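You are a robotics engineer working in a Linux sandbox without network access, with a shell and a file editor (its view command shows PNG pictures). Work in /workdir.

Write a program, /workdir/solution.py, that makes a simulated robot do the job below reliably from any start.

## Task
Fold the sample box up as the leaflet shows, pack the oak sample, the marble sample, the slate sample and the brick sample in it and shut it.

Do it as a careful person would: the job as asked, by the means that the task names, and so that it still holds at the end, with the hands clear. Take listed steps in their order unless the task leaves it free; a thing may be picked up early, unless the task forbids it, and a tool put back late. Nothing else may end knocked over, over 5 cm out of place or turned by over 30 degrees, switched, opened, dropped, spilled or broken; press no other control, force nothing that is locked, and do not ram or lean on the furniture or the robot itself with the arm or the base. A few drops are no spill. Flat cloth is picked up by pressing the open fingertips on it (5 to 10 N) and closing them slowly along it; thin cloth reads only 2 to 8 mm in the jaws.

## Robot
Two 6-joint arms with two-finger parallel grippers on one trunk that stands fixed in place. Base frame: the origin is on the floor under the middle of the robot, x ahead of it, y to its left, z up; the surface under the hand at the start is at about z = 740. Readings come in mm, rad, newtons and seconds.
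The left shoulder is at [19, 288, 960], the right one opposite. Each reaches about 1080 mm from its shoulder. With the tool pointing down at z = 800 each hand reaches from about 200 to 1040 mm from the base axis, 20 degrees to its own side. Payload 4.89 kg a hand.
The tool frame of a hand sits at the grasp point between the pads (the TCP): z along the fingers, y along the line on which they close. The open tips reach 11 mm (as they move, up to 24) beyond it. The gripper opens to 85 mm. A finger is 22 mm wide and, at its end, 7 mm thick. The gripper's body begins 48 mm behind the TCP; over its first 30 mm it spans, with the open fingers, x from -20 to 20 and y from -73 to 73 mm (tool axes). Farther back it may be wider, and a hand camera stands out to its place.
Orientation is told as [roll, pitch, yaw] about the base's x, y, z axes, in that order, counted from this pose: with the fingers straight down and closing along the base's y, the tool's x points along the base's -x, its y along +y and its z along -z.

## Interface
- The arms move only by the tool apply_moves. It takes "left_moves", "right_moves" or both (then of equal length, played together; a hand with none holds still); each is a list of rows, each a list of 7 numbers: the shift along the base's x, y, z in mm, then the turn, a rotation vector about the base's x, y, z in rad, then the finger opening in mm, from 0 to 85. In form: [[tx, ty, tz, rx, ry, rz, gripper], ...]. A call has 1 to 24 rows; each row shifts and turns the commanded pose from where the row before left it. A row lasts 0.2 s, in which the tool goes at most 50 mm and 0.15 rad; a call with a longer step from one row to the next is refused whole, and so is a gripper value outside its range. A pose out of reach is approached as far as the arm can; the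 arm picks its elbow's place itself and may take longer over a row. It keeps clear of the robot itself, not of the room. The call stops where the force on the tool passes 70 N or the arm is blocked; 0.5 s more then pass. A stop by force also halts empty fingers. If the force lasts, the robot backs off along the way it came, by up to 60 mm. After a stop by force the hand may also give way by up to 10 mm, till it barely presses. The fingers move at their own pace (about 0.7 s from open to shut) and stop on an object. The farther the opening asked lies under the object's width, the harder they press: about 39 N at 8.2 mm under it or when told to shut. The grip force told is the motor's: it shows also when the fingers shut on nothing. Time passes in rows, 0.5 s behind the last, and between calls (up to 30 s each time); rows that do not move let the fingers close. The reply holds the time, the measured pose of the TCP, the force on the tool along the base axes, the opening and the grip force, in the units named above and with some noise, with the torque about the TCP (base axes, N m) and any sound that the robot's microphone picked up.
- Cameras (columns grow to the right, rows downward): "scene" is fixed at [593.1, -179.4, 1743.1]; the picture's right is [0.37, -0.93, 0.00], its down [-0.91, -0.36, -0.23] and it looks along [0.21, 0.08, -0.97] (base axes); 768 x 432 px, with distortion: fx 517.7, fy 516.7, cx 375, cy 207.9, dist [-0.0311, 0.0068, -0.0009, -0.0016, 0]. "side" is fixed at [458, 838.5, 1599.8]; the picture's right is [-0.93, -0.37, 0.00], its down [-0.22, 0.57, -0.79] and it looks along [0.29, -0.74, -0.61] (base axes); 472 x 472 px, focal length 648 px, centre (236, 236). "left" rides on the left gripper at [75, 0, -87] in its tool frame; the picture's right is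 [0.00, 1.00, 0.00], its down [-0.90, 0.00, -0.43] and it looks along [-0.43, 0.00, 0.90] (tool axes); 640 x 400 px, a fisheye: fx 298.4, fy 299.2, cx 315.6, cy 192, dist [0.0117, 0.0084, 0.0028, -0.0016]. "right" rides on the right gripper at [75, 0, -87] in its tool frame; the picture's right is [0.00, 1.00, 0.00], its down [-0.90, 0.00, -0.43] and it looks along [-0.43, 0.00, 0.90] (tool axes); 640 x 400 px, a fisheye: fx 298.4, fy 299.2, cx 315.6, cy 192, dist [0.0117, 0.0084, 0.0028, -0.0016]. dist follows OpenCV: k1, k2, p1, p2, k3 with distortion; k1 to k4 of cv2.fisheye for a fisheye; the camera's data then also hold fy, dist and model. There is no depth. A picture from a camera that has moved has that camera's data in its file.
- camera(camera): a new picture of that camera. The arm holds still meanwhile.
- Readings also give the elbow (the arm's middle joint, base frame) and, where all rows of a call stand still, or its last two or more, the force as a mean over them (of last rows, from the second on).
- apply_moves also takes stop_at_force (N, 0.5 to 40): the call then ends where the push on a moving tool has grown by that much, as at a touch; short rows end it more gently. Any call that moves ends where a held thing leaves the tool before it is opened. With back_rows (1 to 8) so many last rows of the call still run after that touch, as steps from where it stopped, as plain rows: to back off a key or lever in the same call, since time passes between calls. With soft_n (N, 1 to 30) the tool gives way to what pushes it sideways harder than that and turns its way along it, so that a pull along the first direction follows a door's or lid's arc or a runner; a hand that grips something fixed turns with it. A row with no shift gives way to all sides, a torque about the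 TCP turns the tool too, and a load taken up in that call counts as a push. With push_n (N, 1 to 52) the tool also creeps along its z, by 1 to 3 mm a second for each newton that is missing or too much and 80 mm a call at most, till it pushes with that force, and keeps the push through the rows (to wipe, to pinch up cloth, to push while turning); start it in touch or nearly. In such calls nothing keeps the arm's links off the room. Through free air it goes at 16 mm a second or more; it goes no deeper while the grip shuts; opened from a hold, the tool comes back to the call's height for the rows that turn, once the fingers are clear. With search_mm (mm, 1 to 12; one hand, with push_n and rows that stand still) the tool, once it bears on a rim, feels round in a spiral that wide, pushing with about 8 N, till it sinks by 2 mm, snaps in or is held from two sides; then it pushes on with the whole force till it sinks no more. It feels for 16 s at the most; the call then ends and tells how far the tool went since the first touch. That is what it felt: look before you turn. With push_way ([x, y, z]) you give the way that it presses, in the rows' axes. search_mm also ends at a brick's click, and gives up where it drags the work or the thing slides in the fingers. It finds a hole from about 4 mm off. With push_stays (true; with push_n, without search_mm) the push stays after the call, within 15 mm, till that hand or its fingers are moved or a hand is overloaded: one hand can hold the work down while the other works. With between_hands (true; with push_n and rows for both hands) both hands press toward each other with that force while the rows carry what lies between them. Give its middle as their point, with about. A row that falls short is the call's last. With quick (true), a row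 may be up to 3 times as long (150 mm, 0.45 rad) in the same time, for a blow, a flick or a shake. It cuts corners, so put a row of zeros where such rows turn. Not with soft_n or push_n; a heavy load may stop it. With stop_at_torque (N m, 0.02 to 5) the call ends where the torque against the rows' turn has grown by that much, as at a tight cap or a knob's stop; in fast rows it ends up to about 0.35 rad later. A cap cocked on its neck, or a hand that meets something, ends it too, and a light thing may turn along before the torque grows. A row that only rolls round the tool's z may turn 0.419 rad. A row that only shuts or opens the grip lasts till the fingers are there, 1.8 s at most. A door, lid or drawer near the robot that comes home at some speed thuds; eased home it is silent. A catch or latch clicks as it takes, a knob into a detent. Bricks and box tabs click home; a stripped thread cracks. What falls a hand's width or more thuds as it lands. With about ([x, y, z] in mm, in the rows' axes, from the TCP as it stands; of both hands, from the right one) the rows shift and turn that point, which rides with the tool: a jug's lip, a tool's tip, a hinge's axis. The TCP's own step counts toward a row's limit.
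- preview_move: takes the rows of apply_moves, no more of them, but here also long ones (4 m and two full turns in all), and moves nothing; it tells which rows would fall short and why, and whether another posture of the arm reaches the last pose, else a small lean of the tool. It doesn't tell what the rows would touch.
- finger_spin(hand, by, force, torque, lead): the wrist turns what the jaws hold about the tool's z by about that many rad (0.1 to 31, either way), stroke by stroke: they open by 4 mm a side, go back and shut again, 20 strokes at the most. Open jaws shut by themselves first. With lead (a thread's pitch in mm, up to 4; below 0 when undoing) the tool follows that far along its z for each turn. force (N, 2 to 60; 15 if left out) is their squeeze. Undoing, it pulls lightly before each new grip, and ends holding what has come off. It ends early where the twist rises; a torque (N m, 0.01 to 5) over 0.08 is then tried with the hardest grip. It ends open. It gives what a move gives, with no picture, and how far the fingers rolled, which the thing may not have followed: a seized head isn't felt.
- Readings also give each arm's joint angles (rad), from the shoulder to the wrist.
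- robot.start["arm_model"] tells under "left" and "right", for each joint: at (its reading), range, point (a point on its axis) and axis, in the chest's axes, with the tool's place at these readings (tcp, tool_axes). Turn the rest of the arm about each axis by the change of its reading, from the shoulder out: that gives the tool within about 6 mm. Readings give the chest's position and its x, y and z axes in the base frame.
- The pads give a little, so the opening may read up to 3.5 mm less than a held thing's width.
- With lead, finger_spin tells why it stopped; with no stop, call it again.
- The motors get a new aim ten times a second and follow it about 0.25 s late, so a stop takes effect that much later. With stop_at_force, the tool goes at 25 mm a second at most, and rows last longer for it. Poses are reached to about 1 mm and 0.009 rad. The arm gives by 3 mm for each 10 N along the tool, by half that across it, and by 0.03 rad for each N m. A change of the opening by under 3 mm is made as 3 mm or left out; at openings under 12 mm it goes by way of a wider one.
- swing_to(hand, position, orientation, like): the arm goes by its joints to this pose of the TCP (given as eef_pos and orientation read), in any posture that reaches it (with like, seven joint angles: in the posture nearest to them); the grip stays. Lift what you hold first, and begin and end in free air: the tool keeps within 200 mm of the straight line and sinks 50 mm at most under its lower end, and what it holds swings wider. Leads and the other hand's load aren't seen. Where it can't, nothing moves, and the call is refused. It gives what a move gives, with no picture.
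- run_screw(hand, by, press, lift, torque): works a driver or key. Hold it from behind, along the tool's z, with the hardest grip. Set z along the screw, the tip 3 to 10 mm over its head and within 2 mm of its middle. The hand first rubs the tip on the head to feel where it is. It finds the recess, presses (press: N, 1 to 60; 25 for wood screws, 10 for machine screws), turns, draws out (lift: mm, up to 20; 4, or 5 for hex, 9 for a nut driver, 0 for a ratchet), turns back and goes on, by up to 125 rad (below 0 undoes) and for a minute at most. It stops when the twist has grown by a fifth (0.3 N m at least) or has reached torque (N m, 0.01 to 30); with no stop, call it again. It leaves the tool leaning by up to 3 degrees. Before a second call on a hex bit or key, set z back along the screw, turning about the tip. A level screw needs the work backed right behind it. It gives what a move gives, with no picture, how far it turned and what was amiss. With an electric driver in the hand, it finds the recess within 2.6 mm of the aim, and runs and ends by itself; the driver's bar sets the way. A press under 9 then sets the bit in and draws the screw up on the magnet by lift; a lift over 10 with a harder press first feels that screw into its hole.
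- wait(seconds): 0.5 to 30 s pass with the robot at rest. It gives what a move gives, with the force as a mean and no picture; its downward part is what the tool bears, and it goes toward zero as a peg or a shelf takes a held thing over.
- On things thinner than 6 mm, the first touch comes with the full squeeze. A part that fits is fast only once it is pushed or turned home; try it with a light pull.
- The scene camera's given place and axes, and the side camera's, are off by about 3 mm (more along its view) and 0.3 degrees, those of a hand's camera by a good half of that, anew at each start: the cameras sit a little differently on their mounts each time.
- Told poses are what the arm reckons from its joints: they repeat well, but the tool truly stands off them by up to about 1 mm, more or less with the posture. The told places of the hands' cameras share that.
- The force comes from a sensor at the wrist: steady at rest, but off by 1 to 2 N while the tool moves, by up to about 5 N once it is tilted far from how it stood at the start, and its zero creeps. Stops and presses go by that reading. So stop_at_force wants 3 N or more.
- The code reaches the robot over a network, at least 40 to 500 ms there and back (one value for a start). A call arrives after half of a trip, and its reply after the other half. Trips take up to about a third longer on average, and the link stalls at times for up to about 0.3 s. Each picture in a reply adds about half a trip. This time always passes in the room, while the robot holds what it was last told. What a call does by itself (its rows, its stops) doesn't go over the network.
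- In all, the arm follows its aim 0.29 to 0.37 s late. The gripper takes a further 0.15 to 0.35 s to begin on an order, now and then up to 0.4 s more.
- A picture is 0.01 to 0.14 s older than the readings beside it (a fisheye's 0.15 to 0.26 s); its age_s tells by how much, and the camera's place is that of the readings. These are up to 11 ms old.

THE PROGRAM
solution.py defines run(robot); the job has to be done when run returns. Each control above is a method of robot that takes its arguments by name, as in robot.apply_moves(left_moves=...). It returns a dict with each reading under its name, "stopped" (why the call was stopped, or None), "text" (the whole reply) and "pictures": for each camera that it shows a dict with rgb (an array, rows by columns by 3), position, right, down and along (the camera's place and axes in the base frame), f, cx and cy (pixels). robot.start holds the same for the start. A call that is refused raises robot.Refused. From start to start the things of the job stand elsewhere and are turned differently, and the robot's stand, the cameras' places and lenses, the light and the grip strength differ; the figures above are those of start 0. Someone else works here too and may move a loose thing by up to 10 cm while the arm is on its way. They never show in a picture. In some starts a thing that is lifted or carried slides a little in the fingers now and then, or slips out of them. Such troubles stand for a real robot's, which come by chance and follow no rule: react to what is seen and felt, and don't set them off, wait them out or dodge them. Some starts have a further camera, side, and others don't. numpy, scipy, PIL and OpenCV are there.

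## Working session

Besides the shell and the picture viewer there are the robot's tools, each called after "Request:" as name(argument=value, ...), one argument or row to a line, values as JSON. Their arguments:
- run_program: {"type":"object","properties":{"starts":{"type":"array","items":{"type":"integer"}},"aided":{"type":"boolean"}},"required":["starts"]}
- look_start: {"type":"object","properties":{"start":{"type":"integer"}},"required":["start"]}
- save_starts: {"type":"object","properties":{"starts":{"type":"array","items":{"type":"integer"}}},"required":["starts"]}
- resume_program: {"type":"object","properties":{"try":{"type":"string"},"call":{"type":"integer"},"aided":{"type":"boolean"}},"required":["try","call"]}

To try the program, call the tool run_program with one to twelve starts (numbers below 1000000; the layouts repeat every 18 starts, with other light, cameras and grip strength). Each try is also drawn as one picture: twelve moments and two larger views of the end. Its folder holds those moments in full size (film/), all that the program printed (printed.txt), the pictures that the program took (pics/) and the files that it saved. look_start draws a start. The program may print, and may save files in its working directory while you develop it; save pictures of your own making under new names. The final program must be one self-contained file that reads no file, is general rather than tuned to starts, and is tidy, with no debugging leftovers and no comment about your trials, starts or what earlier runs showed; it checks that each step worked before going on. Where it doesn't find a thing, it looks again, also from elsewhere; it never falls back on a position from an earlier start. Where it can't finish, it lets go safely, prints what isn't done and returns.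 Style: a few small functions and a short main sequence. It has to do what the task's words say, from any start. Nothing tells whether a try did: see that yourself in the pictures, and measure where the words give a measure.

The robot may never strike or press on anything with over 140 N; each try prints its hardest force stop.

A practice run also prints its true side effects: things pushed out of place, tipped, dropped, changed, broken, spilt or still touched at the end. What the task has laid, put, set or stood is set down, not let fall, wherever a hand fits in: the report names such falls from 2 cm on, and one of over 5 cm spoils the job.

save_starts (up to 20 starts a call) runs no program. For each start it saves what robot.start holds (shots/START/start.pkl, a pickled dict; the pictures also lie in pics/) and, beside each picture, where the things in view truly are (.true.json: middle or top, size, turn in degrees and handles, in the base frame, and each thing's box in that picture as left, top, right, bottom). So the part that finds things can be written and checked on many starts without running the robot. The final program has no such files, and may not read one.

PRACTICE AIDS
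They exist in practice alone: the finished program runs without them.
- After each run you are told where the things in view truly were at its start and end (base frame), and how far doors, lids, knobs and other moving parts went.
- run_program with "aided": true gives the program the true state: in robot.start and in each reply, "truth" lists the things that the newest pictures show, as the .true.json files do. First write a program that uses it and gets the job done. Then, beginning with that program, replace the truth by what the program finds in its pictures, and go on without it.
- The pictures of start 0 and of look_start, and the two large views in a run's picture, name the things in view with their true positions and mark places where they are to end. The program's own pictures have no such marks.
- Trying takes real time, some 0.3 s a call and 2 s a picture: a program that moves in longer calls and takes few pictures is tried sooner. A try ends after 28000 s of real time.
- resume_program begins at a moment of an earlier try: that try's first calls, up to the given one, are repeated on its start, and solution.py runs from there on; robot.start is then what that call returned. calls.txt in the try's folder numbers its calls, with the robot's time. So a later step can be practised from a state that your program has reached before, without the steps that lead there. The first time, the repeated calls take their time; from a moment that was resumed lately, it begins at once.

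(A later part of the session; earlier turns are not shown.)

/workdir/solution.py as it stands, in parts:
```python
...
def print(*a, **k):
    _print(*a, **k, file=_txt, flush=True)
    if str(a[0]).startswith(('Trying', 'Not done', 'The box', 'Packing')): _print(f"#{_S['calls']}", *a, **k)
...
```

```bash
cd /workdir && cat src/e_fold.py
```

```text
# ---------------------------------------------------------------- folding

def holder(box, hand, x, y, z, lean=25):
    """Shut fingers that lean toward the hand's own end, with their lowest edge at a point."""
    return box.tip([x, y, z], turn(X, -END[hand] * lean), 0, (0, 7 * END[hand], 0))


def hold_down(arms, box, hand):
    """See that this hand, and only it, presses the box on the table: by its floor, or by its wall once packed."""
    def pose(z):
        if hand == 'K':
            return holder(box, 'K', 5, 50, z)
        if box.taken:
            return box.tip([0, -88, WALL + z], turn(Z, 90))
        return box.tip([5, -40, z], turn(X, 25) @ turn(Z, 90), 0, (11, 0, 0))

    if not arms.holds_down(hand):
        arms.travel(**{hand: [pose(80), pose(14)]})
        arms.move(**{hand: [pose(2)]}, step=2.5)
        arms.press(hand, 30, push_stays=True)
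    for other in END.keys() - {hand}:
        if arms.holds_down(other):
            arms.lift(other, 80)


def bend(arms, hand, pose, start, peak, back, seconds):
    """Lead a panel from start to peak, let its crease set there and come back. Returns how hard it pushed."""
    def sweep(a, b):
        arms.move(**{hand: [pose(angle) for angle in np.linspace(a, b, int(abs(b - a) / 9) + 2)[1:]]})

    sweep(start, peak)
    pushed = arms.feel(hand, seconds)
    sweep(peak, back)
    return np.linalg.norm(pushed - arms.feel(hand, 1))


def raise_far_side(arms, box):
    """Rock the blank over the table's edge, slip a finger under its far side and bend that up."""
    def fork(x, z, opening=64):
        lean = turn(Y, 28) @ turn(X, 25) @ turn(Z, 90)
        return box.tip([x, -10, z], lean, opening, (11, -opening / 2, 0))

    def under(a):
        run, rise = outer_face(25, a)
        return fork(FLOOR_X + run, rise - 1, 64 if a < 60 else 44)

    def rocker(x, z):
        return holder(box, 'K', x, 50, z)

    place_blank(arms, box, WORK_DEPTH, 1)
    locate(arms, box)
    arms.travel(K=[rocker(-101, 70), rocker(-101, 6)], F=[fork(134, 70), fork(134, 3)])
    lever = 90 - box.table.depth(box.origin)
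    arms.move(K=[rocker(-101, 2 * HALF - lever * sin(10))], step=4)
    arms.move(F=[fork(110, 3)], step=10)
    arms.move(K=[rocker(-101, 6)], step=4)
    arms.lift('K', 70)
    hold_down(arms, box, 'K')
    push = bend(arms, 'F', under, 15, 110, 40, 2)
    arms.travel(F=[fork(128, 22), fork(128, 80)])
    if push < 1.5:
        arms.lift('K', 80)
        raise Failed('the far side stayed flat')
    box.folds['far side'] = 55


def fold_side(arms, box, where):
    s, name = SIDE[where], f'{where} side'

    def pose(a, out=0):
        run, rise = outer_face(30, a)
        lean = turn(X, 15) @ turn(Y, s * np.interp(a, [10, 40], [25, 12]))
        return box.tip([s * (FLOOR_X + run + out), -40, HALF + rise], lean, 0, (s * 11, -7, 0))

    hold_down(arms, box, 'K')
    locate(arms, box, ['far side'])
    start, out = (40, 16) if where == 'far' else (-34, 26)
    clear = pose(start, out)
    arms.travel(F=[shifted(clear, (box.table.z + 110 - clear[0][2]) * Z), clear, pose(start)])
    push = bend(arms, 'F', pose, start, 162, 65, 8)
    arms.lift('F', 60)
    require(push > 2.5, f'the {name} did not go along')
    box.folds.update({name: 87, f'{where} front ear': -15, f'{where} back ear': -15})
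    if where == 'near':
        locate(arms, box)


def fold_ear(arms, box, hand, where):
    """Bend an ear inward, and feel between the jaws that it has stayed there."""
    s, end = SIDE[where], END[hand]
    name = f"{where} {'front' if hand == 'F' else 'back'} ear"

    def pose(a, z=14):
        along, normal = np.array([-s * sin(a), end * cos(a)]), np.array([s * cos(a), end * sin(a)])
        gap = HALF + np.abs(normal) @ [11, 10]
        return box.tip([*([s * 87, end * 88] + 36 * along + gap * normal), z], turn(X, -end * 10))

    def jaws(z):
        return box.tip([s * 60, end * 90, z], np.eye(3), 34)

    hold_down(arms, box, 'K' if hand == 'F' else 'F')
    arms.travel(**{hand: [pose(-45, 70), pose(-45)]})
    bend(arms, hand, pose, -45, 155, 60, 3)
    arms.travel(**{hand: [pose(60, 60), *[jaws(60)] * 4, jaws(22)]})
    stayed = arms.grip(hand, 0) > 1.5
    arms.travel(**{hand: [*[jaws(22)] * 4, jaws(70)]})
    require(stayed, f'the {name} did not stay folded')
    box.folds[name] = 87


def raise_front_wall(arms, box):
    """Reach under the front wall where it overhangs the table, and bend it up against the ears."""
    def pose(a, x=-70):
        run, rise = outer_face(27, a)
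        offset = (-11 * max(0, cos(a)), 7, 0)
        return box.tip([x, -FLOOR_Y - run, HALF + rise], turn(Z, 30) @ turn(Y, -55), 0, offset)

    hold_down(arms, box, 'K')
    clear = pose(-40, -113)
    arms.travel(F=[shifted(clear, 100 * Z), clear, pose(-40)])
    push = bend(arms, 'F', pose, -40, 88, 30, 3)
    arms.travel(F=[clear, shifted(clear, box.axes @ [10, -70, 110])])
    require(push > 1.5, 'the front wall did not go along')
    box.folds['front wall'] = 50


def hook_front_wall(arms, box):
    """Bend the front wall's upper part inward with shut fingers: open ones would give way."""
    def against(hinge, radius, a):
        lean, normal = turn(X, 20), np.array([0, -sin(a), -cos(a)])
        outline = np.array([(0, -7, 0), (0, 7, 0), (0, -13, -4), (0, 13, -4)]) @ (lean @ DOWN).T
        gap = HALF + np.max(outline @ -normal)
        return box.tip([0, hinge[0] - radius * cos(a), hinge[1] + radius * sin(a)] + gap * normal, lean)

    foot, top = (-FLOOR_Y, HALF), (-FLOOR_Y - 3, HALF + WALL)
    hold_down(arms, box, 'K')
    start = against(foot, 70, 28)
    arms.travel(F=[shifted(start, 80 * Z), start])
    arms.move(F=[against(foot, 70, a) for a in range(40, 81, 10)])
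    push = bend(arms, 'F', lambda a: against(top, 25 + a / 15, a), 80, 192, 100, 4)
    arms.travel(F=[box.tip([0, -130, 110], turn(X, 20))])
    require(push > 1.5, 'the inner wall did not go along')


def roll_front_wall(arms, box):
    """Roll the inner wall down over the ears between the jaws, till it lies against the front wall."""
    def inner_pad(y, z, lean=30, opening=60):
        return box.tip([0, y, z], turn(X, lean), opening, (0, opening / 2, 0))

    def down(a, out):
        run, rise = outer_face(30, 180 + a)
        lean = np.interp(a, [0, 30, 60], [30, 15, 0])
        opening = round((WALL_TOP + HALF - run + 1) / cos(lean))
        return inner_pad(WALL_TOP - FLOOR_Y - run - out, HALF + WALL + rise + 1, lean, opening)

    def pinch(lean, width, opening):
        return shifted(box.tip([0, -93, 41], turn(X, lean), width, (0, -width / 2, -25)), opening=opening)

    hold_down(arms, box, 'K')
    arms.travel(F=[inner_pad(-135, 120), inner_pad(-135, 56), inner_pad(-110, 58)])
    arms.move(F=[inner_pad(-90, 62), inner_pad(-72, 62), inner_pad(-66, 58), inner_pad(-62, 50), *[down(0, 7)] * 2])
    for a, out in ((15, 7), (30, 7), (42, 7), (54, 5), (62, 1)):
        arms.move(F=[down(a, out)] * 2)
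    # The tabs scrape over the floor, so the inner pad has to lift the inner wall as it pushes: the hand rocks.
    for _ in range(6):
        arms.move(F=[pinch(-12, 24, 24)] * 2)
        arms.move(F=[pinch(-12, 15, 0)] * 4)
        arms.move(F=[pinch(0, 8, 0)], step=0.5)
        if 6.5 < arms.read('F', 'opening') < 10 and arms.fingertips('F')[2] < 30:
            arms.grip('F', 5)
            arms.press('F', 48, rows=8)
            arms.grip('F', 24)
            arms.lift('F', 35)
        if arms.clicks >= 2:
            break
    arms.grip('F', 27)
    arms.lift('F', 70)
    box.folds.update({'front wall': 90, 'wall top': 90, 'inner wall': 90, 'far side': 89, 'near side': 89})
    seen, _ = fit_box(arms.look_down('F', [30, -60, 260]), box, ['front wall'], ways=())
    require(seen.folds['front wall'] > 72, 'the inner wall did not roll in')


def lock_front_wall(arms, box):
    """Press the double wall home, so that its tabs sit in the floor's slots."""
    hold_down(arms, box, 'K')
    arms.travel(F=[box.tip([0, -88, z], np.eye(3)) for z in (70, 48)])
    for force in (12, 40 if arms.clicks else 50):
        arms.press('F', force, rows=6)
    arms.lift('F', 50)
    require(arms.clicks, 'the tabs did not click')
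    locate(arms, box)


def raise_back_wall(arms, box):
    """Lift the lid where it overhangs the table till the back wall stands."""
    def pose(a, out=0):
        flat, x = max(0, cos(a)), -68 if box.folds['near wing'] else -97
        point = [x - out, FLOOR_Y + 105 * cos(a) + 14 * sin(a), 105 * sin(a) - 12 * flat]
        return box.tip(point, turn(Z, -30) @ turn(Y, -55), 0, (-11 * flat, 0, 0))

    hold_down(arms, box, 'F')
    arms.travel(K=[shifted(pose(-6, 42), 100 * Z), pose(-6, 42), pose(0)])
    bend(arms, 'K', pose, 0, 96, 32, 8)
    arms.travel(K=[pose(32, 45), shifted(pose(32, 45), 200 * Z)])
    box.folds['back wall'] = 40
    locate(arms, box, ['back wall'], 'K', 385)
    require(box.folds['back wall'] > 22, 'the back wall did not stay up')


def twist(arms, box, name, pose, peak):
    """Pinch a panel of the lid with K and turn it about its hinge. pose takes an angle, an opening and a setback."""
    hold_down(arms, box, 'F')
    start = box.folds[name]
    arms.travel(K=[pose(start, 36, 85), pose(start, 36, 50), pose(start, 36, 0)])
    if arms.grip('K', 0) < 1.5:
        arms.travel(K=[pose(start, 36, 0)] * 3 + [pose(start, 36, 85)])
        locate(arms, box, ['back wall'], 'K', 385)
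        raise Failed(f'the fingers missed the {name}')
    box.folds[name] = 20
    bend(arms, 'K', lambda a: pose(a, 0, 0), start, peak, 67, 5)
    require(arms.read('K', 'opening') > 1.5, f'the {name} slid out of the fingers')
    arms.travel(K=[pose(67, 24, 0)] * 4 + [pose(67, 24, 90)])
    box.folds[name] = 66
    locate(arms, box, ['back wall'], 'K', 385)


def fold_wing(arms, box, where):
    s, wall = SIDE[where], box.folds['back wall']

    def pose(a, opening, back):
        wing = turn(X, wall - 90) @ turn(Z, -s * a)
        lean = wing @ turn(Y, s * 20)
        return box.tip(on_lid(wall, 0, s * LID_X, 136) + wing @ (s * 20 * X) + lean @ (back * Z), lean, opening)

    twist(arms, box, f'{where} wing', pose, 115)


def fold_flap(arms, box):
    wall = box.folds['back wall']

    def pose(a, opening, back):
        lean = turn(X, wall - 90 + a)
        return box.tip(on_lid(wall, 0, 0, LID) + lean @ ((13 + back) * Z), lean, opening)

    twist(arms, box, 'flap', pose, 112)
```

```bash
cd /workdir && cat src/f_pack.py; cat dev/mk.py
```

```text
# ---------------------------------------------------------------- packing

def open_lid_wide(arms, box):
    """Press the lid back, out of the way of the wrists."""
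    def pose(a):
        return holder(box, 'K', 0, FLOOR_Y + 80 * cos(a), 2 * HALF + 80 * sin(a), 0)

    hold_down(arms, box, 'F')
    arms.travel(K=[pose(70), pose(box.folds['back wall'] + 8)])
    bend(arms, 'K', pose, box.folds['back wall'] + 8, 6, 45, 4)
    arms.lift('K', 120)
    box.folds['back wall'] = 12
    locate(arms, box, ['back wall'], 'K', 385)
    require(box.folds['back wall'] < 28, 'the lid sprang up again')


def find_sample(arms, box, name):
    """The place and yaw of a sample's top, wherever it is in reach."""
    for cam in arms.overviews():
        score, place, yaw = match_sample(cam, box.table, name, box.table.point(195, 0, SAMPLE_TOP), (200, 420), 3)
        if score > GOOD_MATCH[name]:
            return place, yaw
    raise Failed(f'the {name} sample is not to be seen')


def lean_to_reach(place):
    """How far the nearer hand's fingers have to point outward to reach a place on the table."""
    ahead = np.sqrt(880 ** 2 - (420 - abs(place[1])) ** 2)
    return np.clip(np.degrees(np.arcsin(np.clip((place[0] - 60 - ahead) / 260, 0, 1))), 10, 38)


def pick(arms, box, hand, name, place, yaw, lean):
    """Look at a sample again from close by, feel for what it lies on, and grip it just above that."""
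    def fingers(point):
        return tool_pose(point, turn(Z, yaw) @ turn(Y, -lean), 62)

    for height in (110, 70):
        cam = arms.look_from(hand, fingers(place + [-25, 0, height]))
        score, place, yaw = match_sample(cam, box.table, name, place, (30, 30), 1)
        require(score > GOOD_MATCH[name], f'the {name} sample is not where it was')
    corner = 11 * sin(lean) * Z
    arms.travel(**{hand: [fingers(place + corner + 6 * Z)]})
    arms.move(**{hand: [fingers(place + corner - 26 * Z)]}, step=3, stop_at_force=3)
    ground = arms.fingertips(hand)[2] - corner[2]
    require(ground < 12, f'a finger landed on the {name} sample')
    arms.move(**{hand: [shifted(arms.aim(hand), 4.5 * Z)]})
    require(abs(arms.grip(hand, 40) - SAMPLE) < 4, f'the fingers missed the {name} sample')
    return ground


def put(arms, box, hand, spot, ground, lean):
    """Carry the gripped sample low past the lid and over the wall, and set it down on a spot of the box's floor.

    The heights are those of its underside, and allow for its having slid down between the pads."""
    start, picked = arms.fingertips(hand), arms.aim(hand)

    def fingers(x, y, height):
        return shifted(box.tip([x, y, start[2] - ground + height], turn(Y, -lean), SAMPLE), opening=40)

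    way = [shifted(picked, (50 - ground) * Z)]
    if start[0] > 230:
        way.append(fingers(230, min(start[1], 100), 50))
    if start[0] > 55:
        way += [fingers(min(start[0], 130), spot[1], 62), fingers(55, spot[1], 62)]
    way.append(fingers(*spot, 48))
    arms.move(**{hand: way}, step=25, carrying=True)
    arms.move(**{hand: [fingers(*spot, -3)]}, step=3, carrying=True, stop_at_force=4)
    landed = arms.fingertips(hand)[2] - start[2] + ground < 17.5
    if not landed:
        arms.move(**{hand: way[::-1]}, step=25, carrying=True)
        arms.move(**{hand: [shifted(picked, -4 * Z)]}, step=3, stop_at_force=4)
    arms.grip(hand, 54)
    arms.lift(hand, 100)
    require(landed, 'something is in the way')


def pack(arms, box, name):
    """Put a sample on its own spot in the box, and see that it lies there."""
    for _ in range(5):
        find_box(arms, box, ['back wall'])
        place, yaw = find_sample(arms, box, name)
        free = [spot for spot in SPOTS if spot not in box.taken]
        nearest = min(free, key=lambda spot: np.hypot(*(box.local(place)[:2] - spot)))
        if np.abs(box.local(place)[:2] - nearest).max() < 14:
            return box.taken.append(nearest)
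        hand, lean = 'K' if place[1] * box.mirror > 0 else 'F', lean_to_reach(place)
        try:
            ground = pick(arms, box, hand, name, place, yaw, lean)
            put(arms, box, hand, free[-1 if lean > 28 else 0], ground, lean)
        except Failed as trouble:
            print(f'Packing the {name} sample: {trouble}')
            withdraw(arms, hand)
    raise Failed(f'the {name} sample is not in its place')


# ---------------------------------------------------------------- shutting

def tuck_wings(arms, box):
    """Squeeze both wings inward and swing the lid by them till they sit inside the sides.

    As the lid comes upright, F turns its second finger in behind it: friction alone would not carry it on."""
    def finger(hand, wall, lid, x, inside, up):
        point, swing = on_lid(wall, lid, END[hand] * x, 125, inside) + up * Z, wall + lid
        if hand == 'K':
            tilt = np.interp(swing, [97, 161], [-25, -50])
            return box.tip(point, turn(X, tilt) @ turn(Y, 15) @ turn(Z, 10), 0, (11, 7, 0))
        tilt, spin = np.interp(swing, [40, 85, 161], [20, 0, 10]), np.interp(swing, [55, 85], [12, -35])
        return box.tip(point, turn(X, tilt) @ turn(Y, -25) @ turn(Z, spin), 26, (-11, -13, 0))

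    def fingers(stations, x, inside, up=0):
        return {hand: [finger(hand, *station, x, inside, up) for station in stations] for hand in END}

    arms.park()
    start, upright, low = (box.folds['back wall'], box.folds['lid']), (89, max(8, box.folds['lid'])), (89, 71)
    arms.travel(**fingers([start], 115, 13, 90))
    arms.travel(**fingers([start], 115, 13))
    arms.move(**fingers([start], 80.5, 13), step=6)
    arms.move(**fingers(np.linspace(start, upright, 13)[1:], 80.5, 13))
    arms.move(**fingers(np.linspace(upright, low, 13)[1:], 77.5, 19))
    arms.move(**fingers([low], 89, 19, 5), step=4)
    arms.move(**fingers([low], 100, 19, 60), step=15)
    arms.park()
    box.folds.update({'back wall': 90, 'lid': 64, 'far wing': 87, 'near wing': 87})
    seen, quality = fit_box(arms.look_down('F', [30, -40, 330]), box, ['lid'])
    if quality > GOOD_FIT and seen.folds['lid'] > 50:
        return box.take(seen)
    box.folds.update({'back wall': 42, 'lid': 15, 'far wing': 66, 'near wing': 66})
    arms.park()
    locate(arms, box, ['back wall', 'lid'], 'K', 385)
    raise Failed('the lid sprang open again')


def tuck_flap(arms, box):
    """With K behind the box, F lowers the lid with one finger and steers the flap in with the other."""
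    def backing(y, z):
        return box.tip([0, y, z], turn(X, 3) @ turn(Z, -90), 0, (-11, 0, 0))

    def inner_finger(lid, along, lean=26):
        return box.tip(on_lid(90, lid, 0, along, -HALF), turn(X, lean), 36, (0, 18, 0))

    arms.travel(K=[backing(125, 150), backing(125, 24), backing(93.5, 24)],
                F=[inner_finger(45, 160), inner_finger(52, 164), inner_finger(56, 165)])
    arms.move(F=[inner_finger(lid, 166) for lid in (64, 70, 76)], step=8)
    arms.move(F=[inner_finger(76, 141)], step=4)
    arms.move(F=[inner_finger(80.5, 139), inner_finger(84, 136.5, 15)], step=2)
    arms.move(F=[inner_finger(84, 164, 15)], step=6)
    jammed = arms.move(F=[inner_finger(90.3, 164, 15)], step=4, stop_at_force=10)
    arms.travel(F=[shifted(arms.aim('F'), box.axes @ [0, -10, 80])], K=[backing(125, 60)])
    arms.park()
    box.folds.update({'lid': 90, 'flap': 90})
    locate(arms, box)
    from_the_side, _ = fit_box(arms.look_down('F', [-100, -20, 230], lean=-20), box, ['lid'], ways=())
    require(not jammed and from_the_side.folds['lid'] > 86, 'the flap did not go in')


def push_onto_table(arms, box):
    """Push the shut box clear of the table's edge."""
    def fingers(x, z):
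        return box.tip([x, 0, z], np.eye(3), 85, (-11, 0, 0))

    way = 125 - box.table.depth(box.origin)
    if way > 20:
        arms.travel(F=[fingers(-110, 100), fingers(-110, 18)])
        arms.move(F=[fingers(way - FLOOR_X, 18)], step=8)
        arms.travel(F=[fingers(way - 110, 18), fingers(way - 110, 100)])
    find_box(arms, box)


# ---------------------------------------------------------------- the job

STEPS = [
    ('find the table and the blank', survey),
    ('calibrate the cameras', calibrate),
    ('raise the far side', raise_far_side),
    *[(f'fold the {where} side', fold_side, where) for where in SIDE],
    *[(f'fold the {where} front ear', fold_ear, 'F', where) for where in ('near', 'far')],
    ('raise the front wall', raise_front_wall),
    ('crease the inner wall', hook_front_wall),
    ('roll the inner wall in', roll_front_wall),
    ('lock the front wall', lock_front_wall),
    *[(f'fold the {where} back ear', fold_ear, 'K', where) for where in SIDE],
    ('raise the back wall', raise_back_wall),
    *[(f'fold the {where} wing', fold_wing, where) for where in ('near', 'far')],
    ('fold the flap', fold_flap),
    ('open the lid wide', open_lid_wide),
    *[(f'pack the {name} sample', pack, name) for name in SAMPLE_COLOURS],
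    ('raise the lid', raise_back_wall),
    ('tuck the wings in', tuck_wings),
    ('tuck the flap in', tuck_flap),
    ('push the box onto the table', push_onto_table)]


def withdraw(arms, hand):
    """Set down a sample if the hand holds one, let go, and back the hand off along its fingers and upward."""
    width = arms.read(hand, 'opening')
    with suppress(Failed):
        if width > arms.aim(hand)[2] + 1.5:
            if width > 40:
                arms.move(**{hand: [shifted(arms.aim(hand), -arms.fingertips(hand)[2] * Z)]}, step=4, stop_at_force=4)
            arms.grip(hand, min(85, width + 10))
    if arms.fingertips(hand)[2] < 180:
        with suppress(Failed):
            back = shifted(arms.aim(hand), -50 * arms.aim(hand)[1][:, 2])
            arms.travel(**{hand: [back, arms.raised(back, 150)]})


def attempt(arms, box, title, step, *details):
    """Do a step, up to three times. Tells whether it worked."""
    for _ in range(3):
        try:
            step(arms, box, *details)
            return True
        except (Failed, arms.robot.Refused) as trouble:
            print(f'Trying to {title}: {trouble}')
            for hand in END:
                if not arms.holds_down(hand):
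                    withdraw(arms, hand)
    return False


def run(robot):
    box = Box(Table())
    arms = Arms(robot, box)
    for index, step in enumerate(STEPS):
        if not attempt(arms, box, *step):
            for hand in END:
                withdraw(arms, hand)
            print('Not done:', '; '.join(title for title, *_ in STEPS[index:]))
            return
    print('The box is folded, packed and shut.')
"""mk.py final | mk.py dev [stop] [try index]"""
import sys, glob, json, os
src=''.join(open(f).read() for f in sorted(glob.glob('/workdir/src/*.py')))
if sys.argv[1]!='final':
    stop=int(sys.argv[2]) if len(sys.argv)>2 else 99; resume=None
    if len(sys.argv)>4:
        d=glob.glob(f'/workdir/runs/{sys.argv[3]}*')[0]
        resume=json.load(open(glob.glob(d+'/**/states.json',recursive=True)[0]))[sys.argv[4]]; print('resume',d.split('/')[-1],'call',resume['calls'])
    if resume and os.environ.get('OFF'):
        o=[float(v) for v in os.environ['OFF'].split(',')]; resume['origin']=[resume['origin'][0]+o[0],resume['origin'][1]+o[1],resume['origin'][2]]
    src+=f'\n_STOP, _RESUME, _TRUE = {stop}, {resume!r}, range(99)\n_ONCE = {bool(os.environ.get("ONCE"))}\n_EVERY = [{os.environ.get("EVERY","")}]\n'+open('/workdir/dev/dbg.py').read()
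    if os.environ.get('EXTRA'): src+=open(os.environ['EXTRA']).read()
open('/workdir/solution.py','w').write(src); compile(src,'s','exec')
```

```bash
cd /workdir && python3 dev/mk.py final && wc -l solution.py && tail -15 solution.py && python3 -m pyflakes solution.py 2>&1 | head; cp solution.py dev/final_v1.py; python3 -c "
for s in (70002,70021,70040,70059,70078,70097,70116,70135,70154,70173,70192,70211): print(s, s%18)"
```

```text
1050 solution.py
                if not arms.holds_down(hand):
                    withdraw(arms, hand)
    return False


def run(robot):
    box = Box(Table())
    arms = Arms(robot, box)
    for index, step in enumerate(STEPS):
        if not attempt(arms, box, *step):
            for hand in END:
                withdraw(arms, hand)
            print('Not done:', '; '.join(title for title, *_ in STEPS[index:]))
            return
    print('The box is folded, packed and shut.')
python3.13: No module named pyflakes
70002 0
70021 1
70040 2
70059 3
70078 4
70097 5
70116 6
70135 7
70154 8
70173 9
70192 10
70211 11
```

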